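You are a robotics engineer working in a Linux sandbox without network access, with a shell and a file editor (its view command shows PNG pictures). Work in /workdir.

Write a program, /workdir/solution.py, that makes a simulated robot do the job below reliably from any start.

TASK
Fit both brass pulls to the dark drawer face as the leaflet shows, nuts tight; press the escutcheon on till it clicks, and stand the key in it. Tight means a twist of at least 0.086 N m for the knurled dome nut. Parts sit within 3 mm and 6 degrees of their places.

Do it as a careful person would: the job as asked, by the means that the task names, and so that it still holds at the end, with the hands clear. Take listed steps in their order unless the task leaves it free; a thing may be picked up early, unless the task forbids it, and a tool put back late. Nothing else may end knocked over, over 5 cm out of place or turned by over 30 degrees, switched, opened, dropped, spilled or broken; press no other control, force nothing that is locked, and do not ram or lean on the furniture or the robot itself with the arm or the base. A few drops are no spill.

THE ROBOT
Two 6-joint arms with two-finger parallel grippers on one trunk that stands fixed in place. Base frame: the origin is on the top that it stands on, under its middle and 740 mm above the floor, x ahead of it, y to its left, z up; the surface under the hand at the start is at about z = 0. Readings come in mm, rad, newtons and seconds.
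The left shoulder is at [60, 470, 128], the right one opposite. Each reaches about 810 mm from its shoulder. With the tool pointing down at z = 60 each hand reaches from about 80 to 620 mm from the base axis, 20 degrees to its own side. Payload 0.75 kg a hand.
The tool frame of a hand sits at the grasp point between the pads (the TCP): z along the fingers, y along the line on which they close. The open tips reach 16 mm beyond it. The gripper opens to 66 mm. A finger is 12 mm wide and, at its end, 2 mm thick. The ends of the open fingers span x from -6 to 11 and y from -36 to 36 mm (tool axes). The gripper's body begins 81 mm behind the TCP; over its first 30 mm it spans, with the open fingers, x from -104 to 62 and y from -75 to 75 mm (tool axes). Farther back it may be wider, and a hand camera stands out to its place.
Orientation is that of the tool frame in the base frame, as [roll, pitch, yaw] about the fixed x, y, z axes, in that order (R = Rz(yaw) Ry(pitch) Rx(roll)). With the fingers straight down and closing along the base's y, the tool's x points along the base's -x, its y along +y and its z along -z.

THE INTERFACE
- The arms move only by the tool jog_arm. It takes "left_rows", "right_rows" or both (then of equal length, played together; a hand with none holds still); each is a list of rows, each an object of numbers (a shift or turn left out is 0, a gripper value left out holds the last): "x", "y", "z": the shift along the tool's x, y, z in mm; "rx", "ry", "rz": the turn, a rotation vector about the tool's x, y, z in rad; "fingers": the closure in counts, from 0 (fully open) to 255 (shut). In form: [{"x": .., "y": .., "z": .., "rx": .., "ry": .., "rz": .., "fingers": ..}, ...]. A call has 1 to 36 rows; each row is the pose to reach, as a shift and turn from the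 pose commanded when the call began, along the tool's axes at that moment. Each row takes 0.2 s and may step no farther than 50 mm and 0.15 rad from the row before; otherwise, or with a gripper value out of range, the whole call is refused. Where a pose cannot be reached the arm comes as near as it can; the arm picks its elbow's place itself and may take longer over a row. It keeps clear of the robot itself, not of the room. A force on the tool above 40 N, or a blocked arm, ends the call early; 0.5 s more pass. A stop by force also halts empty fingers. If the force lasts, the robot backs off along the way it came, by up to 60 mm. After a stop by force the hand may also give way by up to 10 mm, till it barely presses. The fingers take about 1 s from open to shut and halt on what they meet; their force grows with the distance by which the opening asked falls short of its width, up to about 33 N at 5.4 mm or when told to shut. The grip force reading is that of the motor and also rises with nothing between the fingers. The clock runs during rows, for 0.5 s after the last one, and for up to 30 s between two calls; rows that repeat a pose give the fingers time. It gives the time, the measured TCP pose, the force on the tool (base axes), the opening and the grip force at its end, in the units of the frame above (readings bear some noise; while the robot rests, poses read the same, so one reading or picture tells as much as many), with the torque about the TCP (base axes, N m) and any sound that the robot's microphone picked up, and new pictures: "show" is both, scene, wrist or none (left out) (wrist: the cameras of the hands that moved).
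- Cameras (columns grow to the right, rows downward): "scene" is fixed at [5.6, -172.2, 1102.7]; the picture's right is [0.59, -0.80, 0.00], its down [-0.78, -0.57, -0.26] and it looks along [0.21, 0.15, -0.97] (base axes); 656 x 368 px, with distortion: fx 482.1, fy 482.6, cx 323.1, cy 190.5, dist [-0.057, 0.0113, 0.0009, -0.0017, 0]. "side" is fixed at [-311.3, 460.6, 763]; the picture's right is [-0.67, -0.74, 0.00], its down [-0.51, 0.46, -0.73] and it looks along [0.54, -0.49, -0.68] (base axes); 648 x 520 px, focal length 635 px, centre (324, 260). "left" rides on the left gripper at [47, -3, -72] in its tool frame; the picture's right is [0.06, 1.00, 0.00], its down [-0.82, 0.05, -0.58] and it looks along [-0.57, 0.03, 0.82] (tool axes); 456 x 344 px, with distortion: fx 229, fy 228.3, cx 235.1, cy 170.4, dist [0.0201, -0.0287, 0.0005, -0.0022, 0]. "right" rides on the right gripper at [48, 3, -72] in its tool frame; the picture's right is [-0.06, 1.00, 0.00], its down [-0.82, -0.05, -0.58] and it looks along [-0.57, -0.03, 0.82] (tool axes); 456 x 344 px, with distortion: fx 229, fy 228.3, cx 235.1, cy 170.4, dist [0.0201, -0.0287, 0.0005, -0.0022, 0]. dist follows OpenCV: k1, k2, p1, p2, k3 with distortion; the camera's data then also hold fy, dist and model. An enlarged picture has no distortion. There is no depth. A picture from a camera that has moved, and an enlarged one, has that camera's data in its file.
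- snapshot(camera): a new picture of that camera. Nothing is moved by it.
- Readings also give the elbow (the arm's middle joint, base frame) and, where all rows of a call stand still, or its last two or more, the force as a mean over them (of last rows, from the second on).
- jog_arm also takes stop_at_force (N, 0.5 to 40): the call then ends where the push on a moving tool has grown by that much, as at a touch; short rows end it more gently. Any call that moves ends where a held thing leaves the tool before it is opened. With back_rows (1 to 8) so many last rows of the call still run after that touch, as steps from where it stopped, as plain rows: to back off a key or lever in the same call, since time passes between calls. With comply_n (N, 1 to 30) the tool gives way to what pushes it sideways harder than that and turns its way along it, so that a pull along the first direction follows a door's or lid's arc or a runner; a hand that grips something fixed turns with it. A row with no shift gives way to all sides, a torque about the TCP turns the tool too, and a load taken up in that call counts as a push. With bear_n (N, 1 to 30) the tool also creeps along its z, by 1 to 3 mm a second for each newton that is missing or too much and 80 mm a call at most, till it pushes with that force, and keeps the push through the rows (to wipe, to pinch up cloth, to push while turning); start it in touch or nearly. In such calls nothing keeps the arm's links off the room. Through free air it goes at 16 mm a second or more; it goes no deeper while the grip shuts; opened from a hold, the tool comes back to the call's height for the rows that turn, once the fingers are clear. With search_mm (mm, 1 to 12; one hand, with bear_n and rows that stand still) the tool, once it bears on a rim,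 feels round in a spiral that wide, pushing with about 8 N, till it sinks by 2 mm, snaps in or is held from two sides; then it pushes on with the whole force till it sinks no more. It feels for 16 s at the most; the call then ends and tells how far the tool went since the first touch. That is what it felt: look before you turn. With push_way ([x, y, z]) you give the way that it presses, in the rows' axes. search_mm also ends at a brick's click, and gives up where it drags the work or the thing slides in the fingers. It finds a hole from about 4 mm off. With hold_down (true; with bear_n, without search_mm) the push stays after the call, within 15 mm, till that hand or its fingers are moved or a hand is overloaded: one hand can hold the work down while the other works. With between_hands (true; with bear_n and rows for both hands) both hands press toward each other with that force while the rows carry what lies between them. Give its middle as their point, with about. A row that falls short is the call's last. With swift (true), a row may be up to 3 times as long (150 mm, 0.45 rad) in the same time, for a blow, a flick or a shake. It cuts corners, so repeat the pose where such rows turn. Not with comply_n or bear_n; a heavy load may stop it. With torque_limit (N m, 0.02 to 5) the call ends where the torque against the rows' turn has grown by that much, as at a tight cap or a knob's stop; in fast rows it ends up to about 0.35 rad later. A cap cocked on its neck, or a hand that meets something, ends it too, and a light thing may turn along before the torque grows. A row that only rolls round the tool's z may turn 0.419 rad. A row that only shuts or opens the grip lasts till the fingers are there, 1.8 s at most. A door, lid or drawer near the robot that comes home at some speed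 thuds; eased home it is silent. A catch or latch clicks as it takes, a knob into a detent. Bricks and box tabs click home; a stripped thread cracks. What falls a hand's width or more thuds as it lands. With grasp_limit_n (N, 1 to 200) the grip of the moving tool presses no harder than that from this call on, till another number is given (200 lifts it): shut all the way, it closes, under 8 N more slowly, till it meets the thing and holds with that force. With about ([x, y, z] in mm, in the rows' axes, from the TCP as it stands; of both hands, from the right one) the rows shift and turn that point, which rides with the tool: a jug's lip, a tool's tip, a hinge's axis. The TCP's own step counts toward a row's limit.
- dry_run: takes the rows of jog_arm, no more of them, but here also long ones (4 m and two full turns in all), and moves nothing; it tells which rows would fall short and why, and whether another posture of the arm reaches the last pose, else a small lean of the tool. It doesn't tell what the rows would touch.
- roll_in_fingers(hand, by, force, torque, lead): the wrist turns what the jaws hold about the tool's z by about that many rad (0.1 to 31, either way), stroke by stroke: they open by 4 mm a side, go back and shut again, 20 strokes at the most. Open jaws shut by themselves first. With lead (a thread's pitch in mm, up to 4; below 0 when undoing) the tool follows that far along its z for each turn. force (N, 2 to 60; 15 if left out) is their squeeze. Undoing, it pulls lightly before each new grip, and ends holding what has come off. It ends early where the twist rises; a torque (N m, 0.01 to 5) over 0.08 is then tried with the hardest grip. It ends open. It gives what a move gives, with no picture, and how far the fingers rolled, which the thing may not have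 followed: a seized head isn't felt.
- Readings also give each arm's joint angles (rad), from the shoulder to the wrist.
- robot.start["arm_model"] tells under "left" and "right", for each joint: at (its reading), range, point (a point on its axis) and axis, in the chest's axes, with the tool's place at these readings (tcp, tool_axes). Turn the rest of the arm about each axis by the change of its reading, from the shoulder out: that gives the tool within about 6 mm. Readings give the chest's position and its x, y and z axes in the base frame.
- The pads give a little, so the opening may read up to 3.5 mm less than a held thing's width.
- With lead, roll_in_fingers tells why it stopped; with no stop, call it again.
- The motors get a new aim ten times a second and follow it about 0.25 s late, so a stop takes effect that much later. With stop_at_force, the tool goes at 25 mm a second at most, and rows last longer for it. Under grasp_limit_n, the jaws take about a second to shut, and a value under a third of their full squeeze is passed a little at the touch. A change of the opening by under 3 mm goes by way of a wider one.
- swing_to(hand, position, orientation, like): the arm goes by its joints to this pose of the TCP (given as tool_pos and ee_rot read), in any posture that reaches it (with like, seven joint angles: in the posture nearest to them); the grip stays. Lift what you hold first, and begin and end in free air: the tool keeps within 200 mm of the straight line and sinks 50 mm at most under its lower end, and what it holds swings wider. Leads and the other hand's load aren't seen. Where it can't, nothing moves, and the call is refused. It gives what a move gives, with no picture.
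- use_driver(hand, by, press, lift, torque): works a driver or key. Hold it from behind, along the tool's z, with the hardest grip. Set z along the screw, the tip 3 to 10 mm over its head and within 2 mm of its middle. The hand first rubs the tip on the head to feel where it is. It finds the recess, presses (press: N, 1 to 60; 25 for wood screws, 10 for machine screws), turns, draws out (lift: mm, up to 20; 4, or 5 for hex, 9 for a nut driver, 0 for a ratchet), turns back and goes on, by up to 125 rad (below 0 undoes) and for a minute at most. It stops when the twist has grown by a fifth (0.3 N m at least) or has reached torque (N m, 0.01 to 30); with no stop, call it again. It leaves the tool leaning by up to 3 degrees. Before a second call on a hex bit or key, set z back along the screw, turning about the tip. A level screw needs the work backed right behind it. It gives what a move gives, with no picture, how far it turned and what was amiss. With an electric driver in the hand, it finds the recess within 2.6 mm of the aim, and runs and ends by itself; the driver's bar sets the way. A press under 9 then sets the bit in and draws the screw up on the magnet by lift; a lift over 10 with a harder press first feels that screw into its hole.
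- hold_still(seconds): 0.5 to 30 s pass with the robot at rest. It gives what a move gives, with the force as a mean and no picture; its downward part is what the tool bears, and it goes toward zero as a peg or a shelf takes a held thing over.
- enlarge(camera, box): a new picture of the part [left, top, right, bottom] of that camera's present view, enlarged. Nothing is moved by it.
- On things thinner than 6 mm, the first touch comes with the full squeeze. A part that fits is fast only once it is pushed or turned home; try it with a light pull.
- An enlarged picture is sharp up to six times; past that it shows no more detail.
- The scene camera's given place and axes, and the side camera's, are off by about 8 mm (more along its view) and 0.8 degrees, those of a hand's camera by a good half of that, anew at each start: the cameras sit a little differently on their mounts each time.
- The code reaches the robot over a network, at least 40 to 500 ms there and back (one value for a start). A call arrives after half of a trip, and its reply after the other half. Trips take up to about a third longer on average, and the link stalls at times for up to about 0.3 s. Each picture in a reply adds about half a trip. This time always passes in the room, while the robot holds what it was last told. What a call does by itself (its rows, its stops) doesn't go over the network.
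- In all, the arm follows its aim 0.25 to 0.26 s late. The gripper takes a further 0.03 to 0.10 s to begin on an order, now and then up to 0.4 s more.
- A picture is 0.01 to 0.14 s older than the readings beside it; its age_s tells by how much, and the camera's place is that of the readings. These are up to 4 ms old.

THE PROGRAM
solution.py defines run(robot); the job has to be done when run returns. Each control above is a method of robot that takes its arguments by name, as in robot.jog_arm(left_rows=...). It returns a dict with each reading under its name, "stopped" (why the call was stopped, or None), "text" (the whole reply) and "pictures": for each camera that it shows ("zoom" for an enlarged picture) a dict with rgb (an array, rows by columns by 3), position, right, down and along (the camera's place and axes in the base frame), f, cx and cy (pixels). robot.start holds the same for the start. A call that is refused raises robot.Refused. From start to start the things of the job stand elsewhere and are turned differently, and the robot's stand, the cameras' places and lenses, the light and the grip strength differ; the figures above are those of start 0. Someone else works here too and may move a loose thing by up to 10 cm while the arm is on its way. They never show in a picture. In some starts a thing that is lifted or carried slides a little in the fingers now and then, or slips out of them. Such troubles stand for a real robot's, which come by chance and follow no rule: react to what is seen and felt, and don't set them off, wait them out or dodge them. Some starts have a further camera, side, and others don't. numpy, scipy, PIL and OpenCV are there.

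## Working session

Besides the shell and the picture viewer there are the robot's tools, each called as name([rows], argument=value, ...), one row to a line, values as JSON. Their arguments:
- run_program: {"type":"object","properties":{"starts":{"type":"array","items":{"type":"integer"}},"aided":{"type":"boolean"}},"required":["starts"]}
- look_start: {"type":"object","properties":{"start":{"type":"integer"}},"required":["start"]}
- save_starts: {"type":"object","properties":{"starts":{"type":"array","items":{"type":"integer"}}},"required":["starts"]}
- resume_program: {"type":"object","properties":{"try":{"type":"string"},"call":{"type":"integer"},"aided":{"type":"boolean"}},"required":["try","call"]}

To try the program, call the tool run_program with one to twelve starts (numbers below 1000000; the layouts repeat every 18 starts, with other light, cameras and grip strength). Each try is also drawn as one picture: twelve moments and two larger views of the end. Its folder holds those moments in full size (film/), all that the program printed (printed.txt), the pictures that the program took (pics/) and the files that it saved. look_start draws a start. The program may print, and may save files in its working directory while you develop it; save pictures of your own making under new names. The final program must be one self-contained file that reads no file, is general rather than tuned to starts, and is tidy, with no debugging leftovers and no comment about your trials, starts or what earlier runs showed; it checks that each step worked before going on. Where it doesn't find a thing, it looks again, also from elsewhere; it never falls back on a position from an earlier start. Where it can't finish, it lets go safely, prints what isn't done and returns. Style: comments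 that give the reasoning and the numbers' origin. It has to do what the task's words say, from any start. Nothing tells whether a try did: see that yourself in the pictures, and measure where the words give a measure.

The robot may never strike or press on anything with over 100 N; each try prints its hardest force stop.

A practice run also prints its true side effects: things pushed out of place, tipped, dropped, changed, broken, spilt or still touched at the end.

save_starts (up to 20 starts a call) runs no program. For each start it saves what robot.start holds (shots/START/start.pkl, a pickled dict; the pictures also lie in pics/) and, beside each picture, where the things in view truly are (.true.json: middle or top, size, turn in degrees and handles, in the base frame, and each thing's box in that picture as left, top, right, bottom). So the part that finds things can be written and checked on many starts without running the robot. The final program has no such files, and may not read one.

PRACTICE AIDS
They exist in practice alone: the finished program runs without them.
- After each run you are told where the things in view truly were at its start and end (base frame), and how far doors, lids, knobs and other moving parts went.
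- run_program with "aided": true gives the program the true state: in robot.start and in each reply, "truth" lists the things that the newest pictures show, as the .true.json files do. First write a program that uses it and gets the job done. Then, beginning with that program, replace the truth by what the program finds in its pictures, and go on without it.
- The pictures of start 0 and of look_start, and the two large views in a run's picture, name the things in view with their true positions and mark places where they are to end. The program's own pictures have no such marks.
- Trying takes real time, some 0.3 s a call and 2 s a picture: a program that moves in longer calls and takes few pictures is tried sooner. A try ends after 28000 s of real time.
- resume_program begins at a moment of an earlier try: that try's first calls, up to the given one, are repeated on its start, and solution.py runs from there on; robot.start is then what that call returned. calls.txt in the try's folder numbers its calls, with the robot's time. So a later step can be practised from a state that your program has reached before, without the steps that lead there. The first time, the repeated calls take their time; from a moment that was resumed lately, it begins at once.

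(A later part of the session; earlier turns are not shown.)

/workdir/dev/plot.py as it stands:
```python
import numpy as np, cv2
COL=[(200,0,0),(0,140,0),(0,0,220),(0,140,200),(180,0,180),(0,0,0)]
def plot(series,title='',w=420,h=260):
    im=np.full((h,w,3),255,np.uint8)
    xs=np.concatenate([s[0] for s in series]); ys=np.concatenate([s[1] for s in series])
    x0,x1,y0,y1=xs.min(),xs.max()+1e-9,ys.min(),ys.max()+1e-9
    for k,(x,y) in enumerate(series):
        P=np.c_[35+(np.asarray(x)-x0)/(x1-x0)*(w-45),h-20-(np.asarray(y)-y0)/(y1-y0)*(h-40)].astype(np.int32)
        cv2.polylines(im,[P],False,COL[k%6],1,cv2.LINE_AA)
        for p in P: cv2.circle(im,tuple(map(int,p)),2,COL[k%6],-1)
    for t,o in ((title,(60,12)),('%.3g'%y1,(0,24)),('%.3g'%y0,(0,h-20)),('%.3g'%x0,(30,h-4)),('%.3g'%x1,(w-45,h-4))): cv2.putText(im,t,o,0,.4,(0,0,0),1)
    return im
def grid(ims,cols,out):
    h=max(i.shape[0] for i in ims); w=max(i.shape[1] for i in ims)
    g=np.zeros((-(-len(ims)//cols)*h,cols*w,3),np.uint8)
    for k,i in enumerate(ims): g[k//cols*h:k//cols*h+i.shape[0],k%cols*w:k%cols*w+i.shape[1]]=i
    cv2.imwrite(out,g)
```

```bash
cd /workdir && cat src/80_job.py; cat dev/t53.py dev/t59.py dev/job.py
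```

```text
# ---------------------------------------------------------------- knowing the bench

# Poses for the survey, as for fanned(). Between them the two hands see the whole bench.
# They stay above anything on it, and the upper arm never leans back toward the wall.
SWEEP = [(15, 330, 240, 12), (8, 450, 235, 10), (40, 460, 235, 10), (68, 450, 225, 10),
         (58, 320, 240, 12), (75, 230, 260, 25), (96, 258, 255, 16), (0, 230, 260, 25)]
PARKED = (5, 300, 240, 10)
# Calibration views of the studs, as (wrist roll, tilt, distance). Most are close to the
# postures used in fitting; the tilted and far ones tell the joints' errors apart.
STUDIES = [(0, 0, 170), (0, 0.3, 230), (1.2, -0.25, 180), (1.2, 0, 170), (2.5, 0, 175), (1.6, 0.3, 260),
           (0, -0.3, 200), (-1.2, 0, 170), (-1.6, 0.3, 240), (-2.5, 0, 175)]


class Bench:
    """The two arms, the drawer face and the loose things, as far as they are known."""

    def __init__(self, robot):
        self.sounds = []        # all that the microphone has picked up, word by word
        self.arms = [Arm(robot, name, self.sounds) for name in ("left", "right")]
        self.room = Room(self.arms)
        self.face = None
        self.things = []
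        self.fitted = []        # (kind, pose) of the parts on the drawer face

    def park(self, arm):
        if length(arm.tool.p - fanned(arm, *PARKED).p) > 30:
            self.room.go(arm, fanned(arm, *PARKED), rest=0)

    def use(self, arm):
        """Only one arm is ever over the middle of the bench."""
        for other in self.arms:
            if other is not arm:
                self.park(other)
        return arm

    def refurnish(self):
        self.room.furnish([(thing.place, thing.radius, thing.height) for thing in self.things])

    def sweep(self, arm, shift=0.0):
        """The survey's pictures from one hand, with the headings shifted by some degrees."""
        views = []
        self.use(arm).grip(WIDEST)
        for heading, *rest in SWEEP:
            pose = fanned(arm, heading + shift, *rest)
            if self.room.admits(arm, pose):
                self.room.go(arm, pose)
                views.append(arm.look())
        return views

    def study(self, arm):
        """Wide and enlarged pictures of the studs that the arm can work on."""
        places = [self.face((x, 4, 10)) for x in (-105, 105)]
        places = [place for place in places if length((place - arm.shoulder)[:2]) < 610]
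        views = []
        self.use(arm)
        for n, (roll, tilt, distance) in enumerate(STUDIES):
            for place in np.roll(places, n, axis=0):
                heading = angle_about(UP, X_AXIS, place - arm.shoulder)
                pose = sighting_pose(arm, place, heading + roll, tilt, distance)
                if self.room.admits(arm, pose):
                    self.room.go(arm, pose)
                    views += [arm.look(), arm.look(place, 130)]
                    break
        return views

    def learn(self):
        """Surveys the bench, and calibrates both arms against the drawer face."""
        for arm in self.arms:
            arm.anchor()
            self.park(arm)
        survey = {arm: self.sweep(arm) for arm in self.arms}
        fingers = {arm: fit_mount(arm, survey[arm]) for arm in self.arms}
        for arm in self.arms:
            balance_colours(arm, survey[arm])
        everything = sum(survey.values(), [])
        self.face, _ = calibrate(self.arms, survey, fingers, rough_face(everything), [None])
        self.room.chart(everything, self.face)
        self.things = sightings(everything, self.room)
        self.refurnish()
        views = {arm: survey[arm] + self.study(arm) for arm in self.arms[::-1]}
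        self.face, misfit = calibrate(self.arms, views, fingers, self.face, [None, 6, 4, 3, 2])
        if misfit > 1:
            raise Trouble("the pictures of the drawer face do not agree with one another")
        self.room.chart(everything, self.face)
        self.take_stock(everything)
        self.room.open |= self.room.board       # from now on, a part might fall there

    def fixed_brass(self):
        """Points on the studs, the escutcheon's pins and the parts that are fitted."""
        pins = [KEYHOLE + (x, 0, z) for x in (-16, 16) for z in (1, PIN_HEIGHT)]
        return np.concatenate([self.face(np.r_[pins, *(STUDS + UP * z for z in range(2, 22, 3))])]
                              + [pose(kind.shape.cloud) for kind, pose in self.fitted])

    def known_brass(self):
        loose = [thing.pose(thing.kind.shape.cloud) for thing in self.things if thing.pose and thing.metal == "brass"]
        return np.concatenate([self.fixed_brass()] + loose)

    def screened(self, view):
        """The view with the known brass left out, as it would merge with that of a part beside it."""
        mask = np.zeros(view.hidden.shape, np.uint8)
        points = self.known_brass()
        for pixel, reach in zip(view.pixels(points), np.linalg.norm(points - view.camera.p, axis=1)):
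            cv2.circle(mask, np.int32(pixel).tolist(), int(3.8 * view.lens[0, 0] / reach) + 2, 1, -1)
        view.hidden = view.hidden | (mask > 0)
        return view

    def look(self, arm, point=None, size=0.0, metal="brass"):
        view = arm.look(point, size)
        return self.screened(view) if metal == "brass" else view

    def take_stock(self, views):
        self.things = []        # so that only the fixed brass is screened
        self.things = sightings([self.screened(view) for view in views], self.room)
        self.refurnish()
        # Gloves and stains can pass for steel, and would be given the tall key's berth.
        for thing in sorted(self.things, key=lambda thing: -thing.size):
            if thing.metal == "steel" and thing in self.things:
                if any(other.kind is KEY for other in self.things):
                    self.things.remove(thing)
                else:
                    self.examine(thing)
        self.refurnish()

    def survey(self):
        """Looks the whole bench over again, from other places than before."""
        shift = DICE.uniform(-8, 8)
        self.take_stock([view for arm in self.arms for view in self.sweep(arm, shift)])

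    def approach(self, thing, tilt):
        """Takes the nearest arm that can see the thing to one viewpoint; gives both."""
        for arm in sorted(self.arms, key=lambda arm: length(arm.shoulder - thing.place)):
            poses = viewpoints(self.room, arm, thing.place, thing.size, tilt)
            if poses:
                if self.use(arm).gap < WIDEST - 3:
                    arm.grip(WIDEST)
                self.room.go(arm, poses[0])
                return arm, poses[1]
        raise Trouble("neither arm can get a view of it")

    def sighted(self, view, thing, within):
        """The patches in a wide picture that are near a thing and not known as other things."""
        others = [other for other in self.things if other is not thing and not other.pose]
        return [seen for seen in sightings([view], self.room)
                if seen.metal == thing.metal and length(seen.place - thing.place) < within
                and not any(other.covers(seen) for other in others)]

    def examine(self, thing):
        """Finds out from close by what a thing is and how it lies, or else forgets it."""
        seen, part = thing, None
        for attempt, tilt in enumerate((0.25 if thing.metal == "steel" else 0.1, 0.4, -0.15)):
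            arm, second = self.approach(seen, tilt)
            expected, wide = seen.place, self.look(arm)
            seen = min(self.sighted(wide, thing, 130), default=None,      # it may have been moved by 10 cm
                       key=lambda seen: length(seen.place - thing.place) - seen.size / 2)
            if seen is None:
                if not thing.kind:
                    break
                seen = thing
            elif length(seen.place - expected) < 35:
                field = max(seen.size + 35, 70)
                views = [self.look(arm, seen.place, field)]
                self.room.go(arm, second)
                views.append(self.look(arm, seen.place, field))
                score, kind, pose = identify([kind for kind in HOLDS if seen.may_be(kind)], views, seen, self.face)
                # A neighbour's brass spoils some of a plate's outline, but nothing else fits the rest.
                if score > 0.7 - 0.08 * attempt * (kind is PLATE):
                    part = Thing.known(kind, oriented(kind, pose, views), views)
                    part.next = thing.next
                    break
        self.things = [other for other in self.things
                       if other is not thing and not (part and part.covers(other) and not other.pose)]
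        self.things += [part] if part else []
        # What is left of the patch beside the part is another one that touches it.
        rest = self.sighted(self.screened(wide), seen, seen.size / 2) if part and part.kind is not KEY else []
        self.things += rest
        self.refurnish()
        for other in rest:
            if other in self.things:
                self.examine(other)

    def find(self, kind):
        """A loose part of that kind, with its pose known.

        The one farthest to the side comes first: those in the middle, which either arm
        can take, are best kept for the seats that are left over."""
        for attempt in range(3):
            while True:
                likely = [thing for thing in self.things if thing.may_be(kind)]
                # A bail's thin wire may have shown in pieces only.
                likely = likely or [thing for thing in self.things if not thing.kind and thing.metal == kind.metal]
                if not likely:
                    break
                thing = max(likely, key=lambda thing: abs(thing.place[1]) + 1000 * thing.next)
                if thing.pose:
                    return thing
                self.examine(thing)
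            if attempt < 2:
                self.survey()
        raise Missing(f"no {kind.name} is to be found")
# replay the calibration
from lib import *
def replay(name,verbose=True):
    r=Run(name); arms=[Arm(Fake(r.start),h,[]) for h in('left','right')]; r.arms_final=r.arms; r.arms=arms
    ks=[k for k in r.V if k<=r.learned_at]
    views={a:[] for a in arms}; survey={a:[] for a in arms}; seq=[]
    for k in ks:
        a=arms[r.V[k]['arm']=='right']
        if not seq or seq[-1][0] is not a: seq.append((a,[]))
        seq[-1][1].append(k)
    # left survey, right survey + study, left study
    L,R=arms; n=len(seq[0][1]); kr=seq[1][1]; z=[i for i,k in enumerate(kr) if len(r.V[k]['args'])]; cut=z[0]-1 if z else len(kr)
    def pairs(ks):
        out=[]
        for a,b in zip(ks[::2],ks[1::2]):
            if len(r.V[b]['args'])==2 and r.V[b]['args'][1]==130 and not len(r.V[a]['args']): out+=[a,b]
            else: break
        return out
    survey={L:[r.view(k) for k in seq[0][1]],R:[r.view(k) for k in kr[:cut]]}
    fingers={a:fit_mount(a,survey[a]) for a in arms}
    for a in arms: balance_colours(a,survey[a])
    def tell(w,m=None):
        if verbose: print(' ',w,m and '%.2f'%m,*['| %s f%.2f b%s o%s'%(a.mount.p.round(1),np.median(np.abs(finger_misfit(a,fingers[a],a.mount))),(a.base.p-a.shoulder).round(1),(a.offsets*57.3).round(1)) for a in arms])
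    tell('fingers'); alone=[a.mount.p.copy() for a in arms]
    face,m=calibrate(arms,survey,fingers,rough_face(sum(survey.values(),[])),[None]); tell('rough',m)
    views={R:survey[R]+[r.view(k) for k in pairs(kr[cut:])],L:survey[L]+[r.view(k) for k in pairs(seq[2][1])]}
    face,m=calibrate(arms,views,fingers,face,[None,6,4,3,2]); tell('final',m)
    return r,arms,views,fingers,face,m,alone
if __name__=='__main__':
    for name in sys.argv[1:]: print(name); replay(name)
from lib import *
f2=lambda x:np.array2string(np.array(x),formatter={'float':'{:5.1f}'.format})
for pat in sys.argv[1:]:
  for f in sorted(glob.glob('/workdir/runs/%s_start*/rec.pkl'%pat)):
    with open(f,'rb') as h:
        R=[]
        for i in range(100): R.append(pickle.load(h))
    st=unpack(R[0][2]); s=f.split('/')[-2][-2:]
    for name in('left','right'):
        a=Arm(Fake(st),name,[]); A=[]; B=[]; last=None; J=[]
        for c in R:
            if name+'_ee_rot' in c[2]: last=c[2]
            p=(c[2].get('pictures') or {}).get(name)
            if p:
                t=Pose(Rotation.from_euler('xyz',last[name+'_ee_rot']).as_matrix(),last[name+'_tool_pos'])
                A.append(np.c_[t.R,np.eye(3)]); B.append(np.array(p['position'])-t.p)
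                q=np.array(last[name+'_joint angles'])[[0,1,3,4,5,6]]; q0=backward(t.moved(-a.shoulder)); sg=np.sign(q*q0)
                if not J: 
                    if s=='52': print(q,q0)
                J.append(forward(q*sg).moved(a.shoulder).inverse()(p['position']))
        x=np.linalg.lstsq(np.concatenate(A),np.concatenate(B),rcond=None)[0]
        s+=' | fit%s b%s st%s J0%s'%(f2(x[:3]),f2(x[3:]),f2(A[0][:,:3].T@B[0]),f2(J[0]))
    print(s)
import io
def P3(p): return '%s y%.0f t%.0f'%(p.p.round(1),p.yaw*57.3,p.tilt*57.3)
class _P(pickle.Pickler):
    def persistent_id(s,o):
        if isinstance(o,type) and o.__name__ in('Pose','Arm','Thing','View') : return ('class',o.__name__)
        if isinstance(o,Kind): return ('kind',o.name)
        if isinstance(o,Rec): return ('robot',)
class _U(pickle.Unpickler):
    def persistent_load(s,i):
        return globals()[i[1]] if i[0]=='class' else {k.name:k for k in HOLDS}[i[1]] if i[0]=='kind' else REC[0]
def dumps(o):
    f=io.BytesIO(); _P(f,4).dump(o); return zlib.compress(f.getvalue())
def loads(b): return _U(io.BytesIO(zlib.decompress(b))).load()
def light(o,**k):
    o=copy.copy(o); o.__dict__.update(k); return o
def checkpoint(b,what):
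    arms=[]
    for a in b.arms:
        w=View.__new__(View); w.__dict__={k:a.whole.__dict__[k] for k in('lens','dist','size','zoom','camera')}
        arms.append(light(a,whole=w,reply={k:v for k,v in a.reply.items() if k!='pictures'}))
    d={k:v for k,v in b.__dict__.items() if k not in('room','arms','things','carried','robot','begun')}
    d.update(arms=arms,begun=b.begun and (b.arms.index(b.begun[0]),)+tuple(b.begun[1:]),things=[light(t,views=[]) for t in b.things],carried=b.carried and (b.arms.index(b.carried[0]),)+tuple(b.carried[1:]))
    keep('check',what=what,blob=dumps(d)); log('CHECK',what)
def keep_room(b): keep('room',blob=dumps({k:getattr(b.room,k) for k in('bare','board','leaflet','fixed','open','low','trays')}))
def restore(blob,room):
    b=Fitter.__new__(Fitter); b.__dict__.update(loads(blob)); b.room=Room(b.arms); b.room.__dict__.update(loads(room)); b.refurnish()
    if b.carried: b.carried=(b.arms[b.carried[0]],)+tuple(b.carried[1:])
    if b.begun: b.begun=(b.arms[b.begun[0]],)+tuple(b.begun[1:])
    return b
def state(b):
    return dict(face=(b.face.R,b.face.p),arms=[(a.offsets,(a.base.R,a.base.p),a.mount.R,a.mount.p,a.balance,a.bias,a.learned,a.given_mount.R) for a in b.arms])
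def wrap_(owner,name,after=None,before=None):
    f=owner[name] if isinstance(owner,dict) else getattr(owner,name)
    def g(*a,**k):
        if before: before(*a,**k)
        r=f(*a,**k)
        if after: after(r,*a,**k)
        return r
    if isinstance(owner,dict): owner[name]=g
    else: setattr(owner,name,g)
def _seen(v,s,*a): v.n=REC[0].n; keep('view',arm=s.name,q=s.q,cam=(v.camera.R,v.camera.p),gap=s.gap,balance=s.balance,args=a)
def F(a): return np.round(a.reply[a.name+'_contact_force']).astype(int)
def _agree(r,kind,pose,views):
    if sys._getframe(2).f_code.co_name!='rated':
        who=sys._getframe(2).f_code.co_name; keep('fit',who=who,kind=kind.name,R=pose.R,p=pose.p,views=[v.n for v in views],score=r); log('   fit',who,kind.name,P3(pose),'%.2f'%r)
def _ident(r,kinds,views,place,face):
    place=place.place
    log(' identify',[k.name[:3] for k in kinds],place.round(),'->','%.2f'%r[0],r[1] and r[1].name,r[2] and P3(r[2]))
    keep('fit',who='identify',kind=r[1] and r[1].name,R=r[2] and r[2].R,p=r[2].p if r[2] else place,views=[v.n for v in views],score=r[0])
def install():
    G=globals()
    wrap_(Arm,'look',_seen); wrap_(G,'agreement',_agree); wrap_(G,'identify',_ident)
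    wrap_(Bench,'sighted',lambda r,b,v,t,w:(r or w==130) and log(' sighted' if w==130 else ' REST',t.place.round(),'%.0f'%t.size,'->',*['%d,%d/%d'%(*x.place[:2],x.size) for x in r]))
    wrap_(Bench,'take_stock',lambda r,b,v:log('stock',*['%s%d,%d/%d'%(t.metal[0],*t.place[:2],t.size) for t in b.things]))
    wrap_(Fitter,'advance',before=lambda b,k:checkpoint(b,k.name))
    wrap_(Fitter,'mount',before=lambda b,s:(checkpoint(b,'mount'),log(' MOUNT',b.carried[1].name,b.carried[0].name,s.p.round(1))))
    wrap_(Fitter,'secure',after=lambda r,b,k,**kw:log('DONE',k.name,'t=%.0f'%max(a.reply['time_s'] for a in b.arms)))
    wrap_(Fitter,"ways",lambda r,b,t,g,**k:(len(r)<2 or g is not square_grips) and log('  ways',g.__name__,len(r),'best %.1f'%min([w[0] for w in r]+[99])))
    wrap_(Arm,'lower',lambda r,a,*x:log('   lower left %.1f'%r))
    wrap_(Fitter,'withstands',lambda r,b,a:log('  withstands',r,'fr %.3f'%np.median(a.frictions)))
    wrap_(Fitter,'press_home',before=lambda b:log(' PRESS'))
    wrap_(G,'shows_keyway',lambda r,p,v:log('  keyway',P3(p),len(v),'%.0f'%r))
    wrap_(Fitter,'pick',before=lambda b,a,t,tool:log(' PICK',t.kind.name,a.name,P3(t.pose),'tool t%.0f q5 %.1f'%(180-tool.tilt*57.3,a.solve(tool)[5])),after=lambda r,b,a,t,tool:log('  held',P3(b.carried[2]),'gap',a.gap,a.reply[a.name+'_gripper_force']))
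    wrap_(Fitter,'put',before=lambda b,tool:log(' PUT',b.carried[1].name,b.carried[0].name,P3(tool@b.carried[2]),'tool t%.0f'%(180-tool.tilt*57.3)))
    wrap_(Fitter,'measure_held',lambda r,b,a,k,h,s:log('  in hand moved',(r.p-h.p).round(1),(turn_of(r.R@h.R.T)*57.3).round(1),'gap',a.gap))
    wrap_(Fitter,'free_hands',before=lambda b:checkpoint(b,'free_hands'))
    S={}
    wrap_(Arm,'settle',before=lambda a,pose,pt,*x,**k:S.update(n=REC[0].n,goal=pose(pt),pt=pt),after=lambda r,a,pose,pt,*x,**k:log('   settle in %d'%(REC[0].n-S['n']),(a.tool(pt)-pose(pt)).round(1)))
    wrap_(Arm,'sink',lambda r,a,d,pt,*x,**k:log('   sink %.1f'%d,(a.tool(pt)-S['goal']).round(1) if np.allclose(S.get('pt',9),pt) else a.tool(pt).round(1),F(a)))
    wrap_(Arm,'roll',lambda r,a,ang,*x,**k:log('   roll %.2f q5 %.2f T %.2f'%(ang,a.q[5],a.twist),a.tool((0,0,TIPS)).round(1),'gap',a.gap,a.reply['stopped'] or ''))
    wrap_(Arm,'grip',lambda r,a,g:g==0 and log('   shut',a.gap))
    def _read(r,a,reply):
        if REC[0] and (reply.get('stopped') or 'heard' in reply['text']): log('   !!',[l[:260] for l in reply['text'].splitlines() if not l.startswith(('left','right','time','chest'))])
    wrap_(Arm,'read',_read)
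    _init=Trouble.__init__
    def init(s,*a):
        _init(s,*a); log('TROUBLE',*a); S['t']=S.get('t',0)+1
        if S['t']>MOST: raise RuntimeError('too many troubles')
    Trouble.__init__=init
    wrap_(Bench,'learn',lambda r,b:(log('face',P3(b.face),'cpu %.0f'%time.process_time()),keep('state',**state(b)),keep_room(b)))
RESUME=None; ONLY={}; MOST=40
_run=run
def run(robot):
    robot=REC[0]=Rec(robot); install()
    try:
        if RESUME:
            b=restore(*[base64.b64decode(x) for x in RESUME]); keep('state',**state(b)); keep_room(b); log('resumed')
            resumed(b)
        else:
            for pos,kinds in ONLY.items():
                if np.allclose(robot.start['left_tool_pos'],pos,atol=.3):
                    for k in list(SEATS):
                        v=SEATS.pop(k)
                        if k.name[:3] in kinds: SEATS[k]=v
            _run(robot)
    except Exception: log(traceback.format_exc()); print(traceback.format_exc()[-120:])
    log('END cpu %.0f'%time.process_time())
def resumed(b):
    try:
        if b.carried or b.begun: b.free_hands()
        for kind,seats in b.seats.items():
            if seats: b.persist(partial(b.advance,kind),lambda:not seats,12+6*len(seats))
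    except Trouble as t: print('Giving up',t)
    b.withdraw()
```

```bash
cd /workdir && cat src/90_fitting.py
```

```text
# ---------------------------------------------------------------- fitting

KEY_DEPTH = 18.0         # of the keyhole
# Each kind's seats in the drawer face's axes, in the leaflet's order. The bail's wire
# lies on the plate, the collar's neck stands on the plate, and the nut on the collar.
SEATS = {PLATE: [(-105, 4, 0), (105, 4, 0)], BAIL: [(-105, 4, 4), (105, 4, 4)],
         COLLAR: STUDS + 2 * UP, NUT: STUDS + 14.5 * UP,
         ESCUTCHEON: [KEYHOLE], KEY: [KEYHOLE - KEY_DEPTH * UP]}
# Where to aim next when a part stands on its stud, along the tool's x and y. The holes
# leave about a millimetre, and one picture tells the tool's x less well than its y.
NUDGES = [(0, 0), (0, 0), (1, 0), (-1, 0), (0, 1), (0, -1),
          (0, 0), (1, 1), (-1, -1), (1, -1), (-1, 1), (2, 0), (-2, 0)]
# The twist to give a nut, in N m: the task's 0.086, and twice the reading's scatter of 0.03.
TIGHT = 0.15
ROLLED_OFF = "left the tool"        # the robot's words for a stop at which the pads have lost their hold


class Fitter(Bench):
    """Carries the parts to the drawer face and fits them."""

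    def __init__(self, robot):
        super().__init__(robot)
        self.seats = {}         # by kind, those that are still to be filled
        self.carried = None     # (arm, kind, the part's pose in the tool frame)
        self.taken_at = None    # the tool's pose when it last took a part
        self.begun = None       # (arm, seat, the tool's pose there) while a part may be on its seat
        self.lost = False       # whether a part has gone to some unknown place

    def has_clicked(self):
        """Whether the escutcheon is fast. It snaps as its catch takes, and pops if that lets go."""
        return [sound for sound in self.sounds if sound in ("snap", "pop")][-1:] == ["snap"]

    # -- carrying

    def carry(self, arm, kind, held):
        self.carried = arm, kind, held
        arm.load = held(thinned(kind.shape.cloud, 40))

    def let_go(self, arm, gap):
        self.carried, arm.load = None, np.zeros((0, 3))
        arm.relax()
        arm.grip(gap)

    def rise(self, arm):
        self.room.go(arm, self.room.perch(arm, arm.tool.raised(30)))

    def hover(self, arm, tool, gap):
        self.use(arm).grip(gap)
        self.room.go(arm, self.room.perch(arm, tool.raised(35)), rest=0)
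        arm.anchor()

    def descend(self, arm, tool, point, push=0.0):
        """Brings the open fingers down to a pose; gives the height at which they stop short."""
        arm.move(arm.poised(tool, point, PAUSE), step=15, rest=3)
        arm.settle(tool, point, PAUSE, within=1.0)
        short = arm.lower(tool, point, push)
        # Without a push, the shoulder's friction alone may hold it 2 or 3 mm up.
        return arm.lower(tool, point, 1.5) if short > 1.8 and not push else short

    def pick(self, arm, thing, tool):
        """Takes a part with the planned grip."""
        kind, hold = thing.kind, HOLDS[thing.kind]
        planned, pose, thing.pose = tool.inverse() @ thing.pose, thing.pose, None
        failures = sum(length(other.p - tool.p) < kind.size for other in self.room.spurned)
        self.room.spurned.append(tool)      # unless it turns out well
        opening = opening_for(kind, planned)
        self.hover(arm, tool, opening)
        if arm.tool.inverse()(thing.place)[0] > 30:     # from so high, a tipped hand's camera looks past it
            arm.move(tool.raised(35))
        # A last look, in the very posture of the grip and with the hand that takes it.
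        view = self.look(arm, thing.place, thing.size + 40)
        pose = refined(kind, pose, [view], [4, 4, 0.7, 0.01, 0.01, 0.05], [5, 3, 1.5, 0.8])
        if agreement(kind, pose, [view]) < 0.55:
            self.room.spurned.pop()
            raise Trouble(f"the {kind.name} is not where it was seen")
        # From above, the key's bow may have hidden the slot for its bit; from here it does not.
        if kind is KEY and oriented(KEY, pose, [view, *thing.views]) is not pose:
            thing.pose, thing.views = pose @ ABOUT_FACE, [view, *thing.views]
            self.room.spurned.pop()
            raise Trouble("the key's bit points the other way")
        # Where the part lies on the ground, the fingertips are to press on that: enough to
        # stay on it, if the hand leans and its lower finger rises in closing its 6.5 mm.
        tool = pose @ planned.inverse()
        push = (2 + 6.5 * abs(tool.R[2, 1])) * (sunk(kind, pose, tool) > -1.5)
        short = self.descend(arm, tool, hold.point, push)
        if short > hold.spare and failures < 3:
            raise Trouble(f"the fingers land on something beside the {kind.name}")
        self.taken_at = arm.tool
        held = arm.tool.inverse() @ pose
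        held.p[1] = planned.p[1]        # the pads centre it
        arm.grip(0)
        if not hold.holds(arm.gap):
            gap = arm.gap
            self.let_go(arm, opening)
            raise Trouble(f"the fingers shut to {gap} mm, which is not a {kind.name}")
        self.things.remove(thing)
        self.refurnish()
        self.carry(arm, kind, held)
        arm.move(arm.tool.raised(20), step=8, rest=0)
        self.check_grip(arm, kind)
        self.room.spurned.pop()

    def check_grip(self, arm, kind):
        if not HOLDS[kind].holds(arm.gap):
            raise Trouble(f"the {kind.name} has slipped in the fingers")

    def put(self, tool):
        """Sets the carried part down on the bench; gives it as a loose thing."""
        arm, kind, held = self.carried
        hold = HOLDS[kind]
        self.room.go(arm, tool.raised(16), rest=0)
        self.check_grip(arm, kind)
        arm.move(tool.raised(7), step=5)
        arm.lower(tool, hold.point, 4)
        planned = tool @ held
        lying = fallen(kind, planned) or planned
        thing = Thing.known(kind, lying.moved((arm.tool(held.p) - planned.p) * (1, 1, 0)))
        if not is_square(held):
            thing.pose = None           # it may roll or fall otherwise
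        self.things.append(thing)
        self.refurnish()
        self.let_go(arm, hold.opening)
        self.rise(arm)
        return thing

    def slide(self, thing):
        """Draws a part to where it can be taken, pressing on it with about 4 N."""
        pose, thing.pose = thing.pose, None
        arm, tool, shift = sliding_plan(self.room, self.arms, thing.kind, pose)
        self.hover(arm, tool, ASTRIDE)
        self.descend(arm, tool, PADS_MIDDLE, 4)
        pressing = arm.tool.raised(-4)
        arm.move(pressing, pressing.moved(shift), step=4)
        thing.place = thing.place + 0.7 * shift     # it slips a little under the fingertips
        self.rise(arm)

    def showing(self, arm, kind, held, seat):
        """A pose near the seat at which the held part stands out from what lies below it."""
        there = seating(arm, kind, held, seat)
        if kind is KEY:     # against the bare wood in front of the escutcheon
            there = there.raised(KEY_DEPTH + 25)
            eye, middle = there(arm.mount.p), (there @ held)(KEY.middle)
            behind = eye + (middle - eye) * (eye[2] - FACE_HEIGHT) / (eye[2] - middle[2])
            return there.moved(self.face((DICE.uniform(-10, 10), -30, 0)) - behind)
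        brass = np.concatenate([thinned(self.fixed_brass(), 1500)] + [thing.points[::4] for thing in self.things])
        options = []
        for shift in np.r_[[(0, 0)], ring(0, 0, 40, 8), ring(0, 0, 80, 8)]:
            pose = self.room.perch(arm, there.moved((*shift, 35)))
            camera = pose @ arm.mount
            miss = miss_of(kind.shape, pose @ held, camera, unit((brass - camera.p) @ camera.R))
            options.append((np.sum(np.abs(miss) < 7) / 5 + length(shift) / 40 + 30 * (not arm.reaches(pose)), pose))
        return min(options, key=lambda option: option[0])[1]

    def measure_held(self, arm, kind, held, seat):
        """How the part now sits in the fingers, as its pose in the tool frame."""
        self.room.go(arm, self.showing(arm, kind, held, seat))
        self.check_grip(arm, kind)
        view = self.look(arm, (arm.tool @ held)(kind.middle), 1.3 * kind.size + 10, kind.metal)
        score, pose = in_hand(kind, arm.tool @ held, view, arm.tool.R, HOLDS[kind].tips)
        before, held = held, arm.tool.inverse() @ pose
        # A collar that has rolled between the pads has the outline of one 5 mm nearer the palm.
        if score < 0.6 or (kind is COLLAR and before.p[2] - held.p[2] > 4):
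            raise Trouble(f"the {kind.name} has shifted in the fingers")
        self.carry(arm, kind, held)
        if before.R[:, 1] @ held.R[:, 1] < 0 and self.room.squeeze(arm, seating(arm, kind, held, seat), 30) == np.inf:
            self.stand_key_back()
            raise Trouble("the key's bit points the other way")
        return held

    def stand_key_back(self):
        """Returns the carried key to its block."""
        arm, _, held = self.carried
        self.room.go(arm, self.taken_at.raised(35))
        arm.settle(self.taken_at.raised(20), held.p, 4)
        arm.lower(self.taken_at, held.p)
        self.let_go(arm, HOLDS[KEY].release)
        self.begun, self.lost = None, True
        arm.move(arm.tool.raised(50))

    # -- putting on

    def thread(self, seat):
        """Starts the carried part on its studs or pins, or in its hole; gives the tool's pose when seated."""
        arm, kind, held = self.carried
        for nudge in NUDGES:
            afresh = nudge == (0, 0) or kind is KEY
            if afresh:
                held = self.measure_held(arm, kind, held, seat)
            tool = seating(arm, kind, held, seat)
            tool = tool.moved(tool.R @ (*nudge, 0) * (1, 1, 0))
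            entry = tool.raised(HOLDS[kind].entry)
            if afresh:
                self.room.go(arm, arm.poised(entry, held.p, 10), rest=0)
            self.begun = arm, seat, tool
            arm.settle(entry, held.p, 4)
            self.check_grip(arm, kind)
            if self.goes_on(arm, kind, held, entry):
                return tool
            arm.sink(arm.over(entry, held.p) - 5.5, held.p)
        raise Trouble(f"the {kind.name} does not go on")

    def goes_on(self, arm, kind, held, entry):
        """Lowers the part past its entry, and tells whether it went.

        The command goes 7 mm below the first touch. If the part stands on something,
        that makes a push of only some newtons, and the tool reads 1 to 3 mm lower."""
        arm.sink(arm.over(entry, held.p) + 7, held.p)
        if kind is NUT:
            return self.catches_thread(arm, held)
        if kind is BAIL:            # it has only 4 mm to go; the picture will tell
            return True
        if kind is ESCUTCHEON:      # fingertips that reach below it land before it does
            way = min(3.5, lowest_tip(entry, 0) - FACE_HEIGHT - 0.7)
            return self.has_clicked() or arm.over(entry, held.p) < -way
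        if arm.over(entry, held.p) > -3.5:
            return False
        arm.sink(5, held.p, further=True)
        return arm.over(entry, held.p) < -7.5

    def mount(self, seat):
        """Puts the carried part on its seat and lets go of it there."""
        arm, kind, _ = self.carried
        tool, held = self.thread(seat), self.carried[2]
        # Once the escutcheon has clicked, pushing on by its rim would only lever it off again.
        if kind is not NUT and not (kind is ESCUTCHEON and self.has_clicked()):
            # Fingertips that reach below the part land first, and it drops the rest of the way.
            tool = tool.raised(max(FACE_HEIGHT - lowest_tip(tool, 0), 0))
            self.begun = arm, seat, tool
            if HOLDS[kind].entry > 10:
                arm.move(tool.raised(3), step=5, rest=0)
            if arm.lower(tool, held.p, 6) > 4.5:
                raise Trouble(f"the {kind.name} sticks above its seat")
        self.let_go(arm, HOLDS[kind].release)

    def secure(self, kind, anew=False):
        """Makes sure of the part that was left on its seat, and makes it fast if it takes that.

        With anew, trouble has come between, and the hand first has to go back there."""
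        arm, seat, tool = self.begun
        hold = HOLDS[kind]
        if anew:
            self.hover(arm, tool, hold.release)
            if kind in (COLLAR, NUT, KEY):
                self.descend(arm, tool.raised(3 * (kind is NUT)), hold.point)
        if kind is NUT:
            there = self.screws_tight(arm, seat, anew)
        elif kind in (COLLAR, KEY):
            there = self.is_felt(arm, kind)
        else:
            there = self.is_seen(arm, kind, seat)
        self.begun, self.lost = None, not there
        if not there:
            raise Trouble(f"the {kind.name} is not on its seat")
        self.seats[kind].remove(seat)
        self.fitted.append((kind, seat))
        if kind is KEY:
            self.room.fixed = np.maximum(self.room.fixed, self.room.disc(seat.p, 16, seat(UP * KEY.size)[2]))
            self.refurnish()
        self.rise(arm)

    def is_felt(self, arm, kind):
        """Metal on metal shows no outline, so the fingers feel whether it stayed when let go."""
        arm.grip(0)
        gap = arm.gap
        self.let_go(arm, HOLDS[kind].release)
        return HOLDS[kind].holds(gap)

    def is_seen(self, arm, kind, seat):
        """Whether a flat part shows on its seat, to within 2.5 mm and 5 degrees."""
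        self.rise(arm)
        arm.grip(WIDEST)
        view = self.look(arm, seat(kind.middle), kind.size + 30)
        pose = refined(kind, seat, [view], [3, 3, 0.1, 0.005, 0.005, 0.1], [4, 2, 1])
        return (agreement(kind, pose, [view]) > 0.55 and length(pose.p - seat.p) < 2.5
                and abs(wrap(pose.yaw - seat.yaw)) < np.radians(5))

    def press_home(self):
        """Presses the escutcheon with both fingertips till it clicks.

        17 mm apart, they come down between its pins and to either side of the key."""
        point = HOLDS[ESCUTCHEON].point
        tools = [placed(hand_axes(self.face.yaw + yaw, 0), point, self.face(KEYHOLE + 1.6 * UP))
                 for yaw in (-np.pi / 2, np.pi / 2)]
        arm, tool = min(product(self.arms, tools), key=lambda way: self.room.squeeze(*way, 40))
        self.hover(arm, tool, 17)
        self.descend(arm, tool, point)
        # The arm gives about 1 mm to the newton, so these are some 8 to 22 N.
        for depth in (8, 16, 22):
            if not self.has_clicked():
                arm.sink(depth, point, further=True)
        arm.relax()
        self.rise(arm)

    # -- the nuts

    def catches_thread(self, arm, held):
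        """Gives the nut on its stud one stroke, and tries it with a light pull."""
        arm.roll(NUT_SWING - arm.q[5])
        height = arm.tool(held.p)[2]
        arm.sink(-6, held.p)
        if arm.tool(held.p)[2] - height < 2.5:
            return True
        arm.sink(-8, held.p)
        arm.roll(-NUT_SWING - arm.q[5])
        return False

    def screws_tight(self, arm, seat, warily):
        """Runs a nut down its stud and tightens it; tells whether it was there to the end.

        It sinks 4.5 mm in six turns. With the fingertips 3 mm above its seat, they have
        the knurl all the way and clear the collar. The strokes are quick till the twist
        first rises. A quick stroke ends late and swings back, so it is no proof: the nut
        is tight once it has withstood two slow strokes running, each with a fresh grip."""
        hold = HOLDS[NUT]
        heading = angle_about(UP, X_AXIS, seat.p - arm.shoulder)
        tool = placed(hand_axes(heading + NUT_SWING, 0), hold.point, seat.p + 3 * UP)
        withstood = 0
        for stroke in range(18):
            # Fingers that are off the nut's middle would brush it in turning back.
            astray = length((arm.tool(hold.point) - tool(hold.point))[:2]) > 3
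            arm.sink(-15 if astray else -3, hold.point)
            arm.roll(-NUT_SWING - arm.q[5])
            arm.frictions.append(abs(arm.twist))
            if astray:
                arm.anchor()
                self.descend(arm, tool, hold.point)
            arm.settle(tool, hold.point, 0.3, within=0.6 if warily else 1.0)
            arm.grip(0)
            there = hold.holds(arm.gap)
            if there and (warily or stroke > 7):
                withstood = withstood + 1 if self.withstands(arm) else 0
            elif there:
                warily = arm.roll(NUT_SWING - arm.q[5], 0.3, may_stop=("torque", ROLLED_OFF), torque_limit=0.08)
            self.let_go(arm, hold.release)
            if withstood == 2 or not there:
                return there
        raise Missing("a nut does not come tight")

    def withstands(self, arm):
        """Turns the nut on in small steps, for one stroke at most; tells whether it is tight.

        Past its seat the twist grows by 0.33 N m a radian. The pads hold 0.005 N m for each
        newton of their 21 to 33, so a weak grip gives way short of TIGHT, though beyond what
        the task asks: it slips at a steady twist, or rolls off round the nut."""
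        twists = [0.0] * 4
        while arm.aim[5] < NUT_SWING - 0.2:
            if arm.roll(0.2, 0.1, may_stop=(ROLLED_OFF,)):
                return max(twists[-3:]) > 0.05
            twists.append(arm.twist - np.median(arm.frictions))
            if twists[-1] > TIGHT or np.mean(twists[-4:]) > 0.08:
                return True
        return False

    # -- the whole job

    def prepare(self):
        self.learn()
        self.seats = {kind: [self.face.moved(self.face.R @ at) for at in places] for kind, places in SEATS.items()}

    def advance(self, kind):
        """Takes one such part a step on: to its seat, or else to a better place on the bench."""
        if self.begun:
            return self.secure(kind, anew=True)
        if self.lost:
            self.survey()
            self.lost = False
        seat = self.seats[kind][0] if self.carried else self.fetch(kind)
        if seat:
            self.mount(seat)
            self.secure(kind)

    def ways(self, thing, grips, most=None):
        """The ways to take a thing that the robot allows, the best first."""
        ways = ways_to_take(self.room, self.arms, thing, grips)
        if thing.kind.round:        # small enough to lie in a nook
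            ways = [(cost + self.room.approach_squeeze(arm, tool, HOLDS[thing.kind].opening), arm, tool)
                    for cost, arm, tool in ways]
        return [(cost, arm, tool) for cost, arm, tool in sorted(ways, key=lambda way: way[0])[:most]
                if cost < np.inf and arm.is_allowed(tool)]

    def fetch(self, kind):
        """Takes up a part and gives the seat that it is for; or only moves it, and gives None."""
        wanted = self.find(kind)
        # One that reaches over it would be thrown off, so that goes first.
        thing = next((other for other in self.things if other.pose and other.overhangs(wanted)), wanted)
        ways, seats = self.ways(thing, square_grips), self.seats[thing.kind]
        plan = thing.kind is kind and direct_plan(self.room, thing, ways, seats)
        if plan:
            _, arm, tool, seat = plan
            self.pick(arm, thing, tool)
            return seat
        if kind is KEY:     # which would not stand on the bench
            self.room.spurned, thing.pose = [], None
            raise Trouble("there is no way to take the key")
        ways = ways or self.ways(thing, tipped_grips) or self.ways(thing, cramped_grips, most=30)
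        if ways:
            choices = [(cost, arm, tool.inverse() @ thing.pose) for cost, arm, tool in ways]
            arm, index, place = resting_plan(self.room, self.arms, thing.kind, choices, seats)
            self.pick(arm, thing, ways[index][2])
            self.put(place).next = True
        else:
            self.room.spurned = []
            self.slide(thing)
        return None

    def free_hands(self):
        """After trouble: brings both hands into free air, and sets down what is carried.

        The key stays in the hand, since it would not stand on the bench."""
        if self.carried:
            arm, kind, held = self.carried
            hold = HOLDS[kind]
            threaded = (kind is NUT and self.begun and arm.q[5] > 1 - NUT_SWING
                        and arm.over(self.begun[2], held.p) < hold.entry)
            if threaded or not hold.holds(arm.gap):
                self.lost = not self.begun
                self.let_go(arm, hold.release)
            else:
                self.begun = None
        for arm in self.arms:
            if self.room.margins(arm, arm.q)[0] < 15:
                self.rise(arm)
            arm.anchor()
        if self.carried and self.carried[1] is not KEY:
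            arm, kind, held = self.carried
            self.put(resting_plan(self.room, self.arms, kind, [(0, arm, held)], self.seats[kind])[2]).pose = None

    def persist(self, step, done, rounds):
        """Repeats a step till it is done, freeing the hands after each trouble."""
        troubled = False
        for _ in range(rounds):
            try:
                if troubled:
                    self.free_hands()
                troubled = False
                step()
            except Missing:
                raise
            except Trouble as trouble:
                print(f"Trying again, as {trouble}.")
                troubled = True
            if done():
                return
        raise Missing("the same step has failed too often")

    def work(self):
        self.persist(self.prepare, lambda: self.seats, 3)
        for kind, seats in self.seats.items():
            self.persist(partial(self.advance, kind), lambda: not seats, 14 + 8 * len(seats))
            if kind in (ESCUTCHEON, KEY) and not self.has_clicked():
                self.persist(self.press_home, self.has_clicked, 4)

    def withdraw(self):
        """Leaves both hands empty and clear of the work. A key still held goes back in its block."""
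        self.free_hands()
        if self.carried:
            self.stand_key_back()
        for arm in self.arms:
            self.park(arm)


def run(robot):
    fitter = Fitter(robot)
    for stage in (fitter.work, fitter.withdraw):
        try:
            stage()
        except Trouble as trouble:
            print(f"Giving up, as {trouble}.")
    for kind, places in SEATS.items():
        left = len(fitter.seats.get(kind, places))
        if left:
            print(f"Not done: {kind.name}, {left} of {len(places)}.")
    if not fitter.has_clicked():
        print("Not done: the escutcheon has not clicked.")
```

```bash
cd /workdir && cat dev/lib.py | head -120; cat dev/ed.py; cat dev/build.py; cat dev/harness.py
```

```text
import os,sys,glob,pickle,warnings; sys.path.insert(0,'/workdir/dev')
for _f in sorted(glob.glob('/workdir/src/*.py')): exec(compile(open(_f).read(),_f,'exec'))
from plot import plot,grid
np.set_printoptions(precision=2,suppress=True,linewidth=170)
def show(v,pts=(),lines=(),txt='',k=1):
    im=np.clip(v.rgb,0,255).astype(np.uint8)[:,:,::-1].copy()
    im[v.hidden]=im[v.hidden]//2+np.uint8([40,0,0])
    if k!=1: im=cv2.resize(im,None,fx=k,fy=k,interpolation=cv2.INTER_CUBIC)
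    C=[(0,255,0),(255,0,255),(255,255,0),(0,0,255)]
    for n,P in enumerate(pts):
        for p in np.asarray(P).reshape(-1,2): cv2.circle(im,tuple(np.int32((p*k+(k-1)/2)*16).tolist()),10,C[n%4],-1,cv2.LINE_AA,4)
    for P in lines: cv2.polylines(im,[np.int32((np.asarray(P)*k+(k-1)/2)*16)],False,(0,0,255),1,cv2.LINE_AA,4)
    cv2.putText(im,txt,(3,14),0,.45,(0,255,0),1); return im
def stream(f):
    out=[]
    with open(f,'rb') as h:
        while True:
            try: out.append(pickle.load(h))
            except EOFError: return out
def unpack(r):
    r=dict(r)
    if r.get('pictures'): r['pictures']={k:dict(p,rgb=cv2.imdecode(p['rgb'],1)) for k,p in r['pictures'].items()}
    return r
class Fake:
    def __init__(s,start): s.start=start
def shot(n): return pickle.load(open('/workdir/shots/%d/start.pkl'%n,'rb'))
def load_views(run,CAMQ=True):
    R=stream('/workdir/runs/%s/rec.pkl'%run); D=stream('/workdir/runs/%s/data.pkl'%run); st=unpack(R[0][2])
    arms=[Arm(Fake(st),h,[]) for h in('left','right')]; out={a:[] for a in arms}
    for d in D:
        if d['tag']=='view':
            a=arms[d['arm']=='right']; p=list(unpack(R[d['n']][2])['pictures'].values())[0]
            if CAMQ:
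                M=Pose(turn((-.4902,-.4612,1.4594) if a.side>0 else (-.4696,-.4979,1.5742)),(47.47,-a.side*2.85,-71.7))
                d['q']=backward((Pose(orthonormal(np.c_[p['right'],p['down'],p['along']]),p['position'])@M.inverse()).moved(-a.shoulder))
            v=View(p,a.tool_at(d['q'])@a.mount,d['q']); v.what=d['what']; a.hide_fingers(v,66); out[a].append(v)
    return arms,out
def calibrated(s):
    arms,V=load_views('008_start%d'%s); A,R,p=pickle.load(open('/workdir/v/cal%d.pkl'%s,'rb'))
    for a,(o,r,mR,mp) in zip(arms,A):
        a.offsets,a.rise,a.mount=o,r,Pose(mR,mp)
        for v in V[a]: v.camera=a.tool_at(v.joints)@a.mount; a.hide_fingers(v,66)
    return arms,V,Pose(R,p)
class Run:
    """A recorded try: its views with the cameras they had, and the calibrated state."""
    def __init__(s,name):
        s.name=name; s.R=sum((stream(f) for f in sorted(glob.glob('/workdir/runs/%s/rec*.pkl'%name))),[]); s.D=stream('/workdir/runs/%s/data.pkl'%name)
        s.start=unpack(s.R[0][2]); s.n=int(name.split('start')[1]); s.V={d['n']:d for d in s.D if d['tag']=='view'}
        st=[d for d in s.D if d['tag']=='state']
        if st:
            st=st[0]
            if os.path.exists('/workdir/v/st_%s.pkl'%name): st=pickle.load(open('/workdir/v/st_%s.pkl'%name,'rb'))
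            s.face=Pose(*st['face']); s.learned_at=st['n']
            if 'left' not in (s.start.get('pictures') or {}): s.start=unpack(stream(sorted(glob.glob('/workdir/runs/*_start%d/rec.pkl'%s.n))[0])[0][2]) if s.n>19 else shot(s.n)
            s.arms=[Arm(Fake(s.start),h,[]) for h in('left','right')]
            for a,(o,r,R,p,b,bias,l,g) in zip(s.arms,st['arms']): a.offsets,a.base,a.mount,a.balance=o,(Pose(*r) if isinstance(r,tuple) else Pose(p=a.shoulder+UP*r)),Pose(R,p),b
    def view(s,n):
        d=s.V[n]; a=s.arms[d['arm']=='right']; p=list(unpack(s.R[n][2])['pictures'].values())[0]
        v=View(p,a.tool_at(d['q'])@a.mount,d['q'],a.balance); a.hide_fingers(v,d['gap']); v.arm=a; v.n=n; return v
    def tagged(s,tag): return [d for d in s.D if d['tag']==tag]
LOOKS=['014_start16']+['015_start%d'%s for s in (2,3,4,9,12,13,15)]
NAMES={'brass backplate':PLATE,'brass bail':BAIL,'brass pivot collar':COLLAR,'knurled dome nut':NUT,'brass escutcheon':ESCUTCHEON,'steel drawer key':KEY}
def _p(p): return '/workdir/src/'+p.replace('src/','')
def sub(p,a,b):
    p=_p(p); s=open(p).read(); assert s.count(a)==1,(p,a[:60],s.count(a)); open(p,'w').write(s.replace(a,b))
def between(p,a,b,new):
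    p=_p(p); s=open(p).read(); assert s.count(a)==1,(p,a,s.count(a)); i=s.index(a); j=s.index(b,i) if b else len(s); open(p,'w').write(s[:i]+new+s[j:])
# build.py [extra dev files...] -> solution.py ; with no args builds the final program
import sys,glob
s=''.join(open(f).read() for f in sorted(glob.glob('/workdir/src/*.py')))
if len(sys.argv)>1:
    for f in ['dev/harness.py']+sys.argv[1:]: s+='\n'+open('/workdir/'+f).read()
open('/workdir/solution.py','w').write(s); compile(s,'solution.py','exec'); print(len(s.splitlines()),'lines')


# ======== development only ========
import pickle, time, traceback, sys, base64, zlib
np.set_printoptions(precision=2, suppress=True, linewidth=170)
class Rec:
    """Records every reply; pictures go in as PNG."""
    def __init__(s, robot):
        s._r = robot; s.start = robot.start; s.Refused = robot.Refused; s._f = open('rec.pkl', 'wb'); s.n = 0; s.t = 0; s.k = 0
        s._put('start', {}, robot.start)
    def _put(s, name, kw, r):
        r = dict(r)
        if r.get('pictures'):
            r['pictures'] = {k: dict(p, rgb=cv2.imencode('.png', p['rgb'], [cv2.IMWRITE_PNG_COMPRESSION, 1])[1]) for k, p in r['pictures'].items()}
        s.t = r.get('time_s', s.t)
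        if s._f.tell() > 35e6: s.k += 1; s._f = open('rec%d.pkl' % s.k, 'wb')
        pickle.dump((name, kw, r), s._f); s._f.flush()
    def __getattr__(s, name):
        def call(**kw):
            r = s.last = getattr(s._r, name)(**kw); s.n += 1; s._put(name, kw, r); return r
        return call
REC = [None]; _LOG = []; _DATA = []
def log(*a):
    if not _LOG: _LOG.append(open('log.txt', 'w'))
    print('[%d %.0f]' % (REC[0].n, REC[0].t), *a, file=_LOG[0], flush=True)
def keep(tag, **kw):
    if not _DATA: _DATA.append(open('data.pkl', 'wb'))
    pickle.dump(dict(kw, tag=tag, n=REC[0].n), _DATA[0]); _DATA[0].flush()
_follow = Arm.follow
def _follow_logged(s, path, rest=2, learn=False):
    kw = dict(rest=rest, learn=learn)
    q0 = s.q; learned = s.learned.copy()
    try: _follow(s, path, **kw)
    finally: keep('follow', arm=s.name, q0=q0, path=np.array(path), aim=s.aim, q=s.q, learned=learned, kw=kw, F=s.reply[s.name + '_contact_force'], T=s.reply[s.name + '_torque'])
Arm.follow = _follow_logged
```

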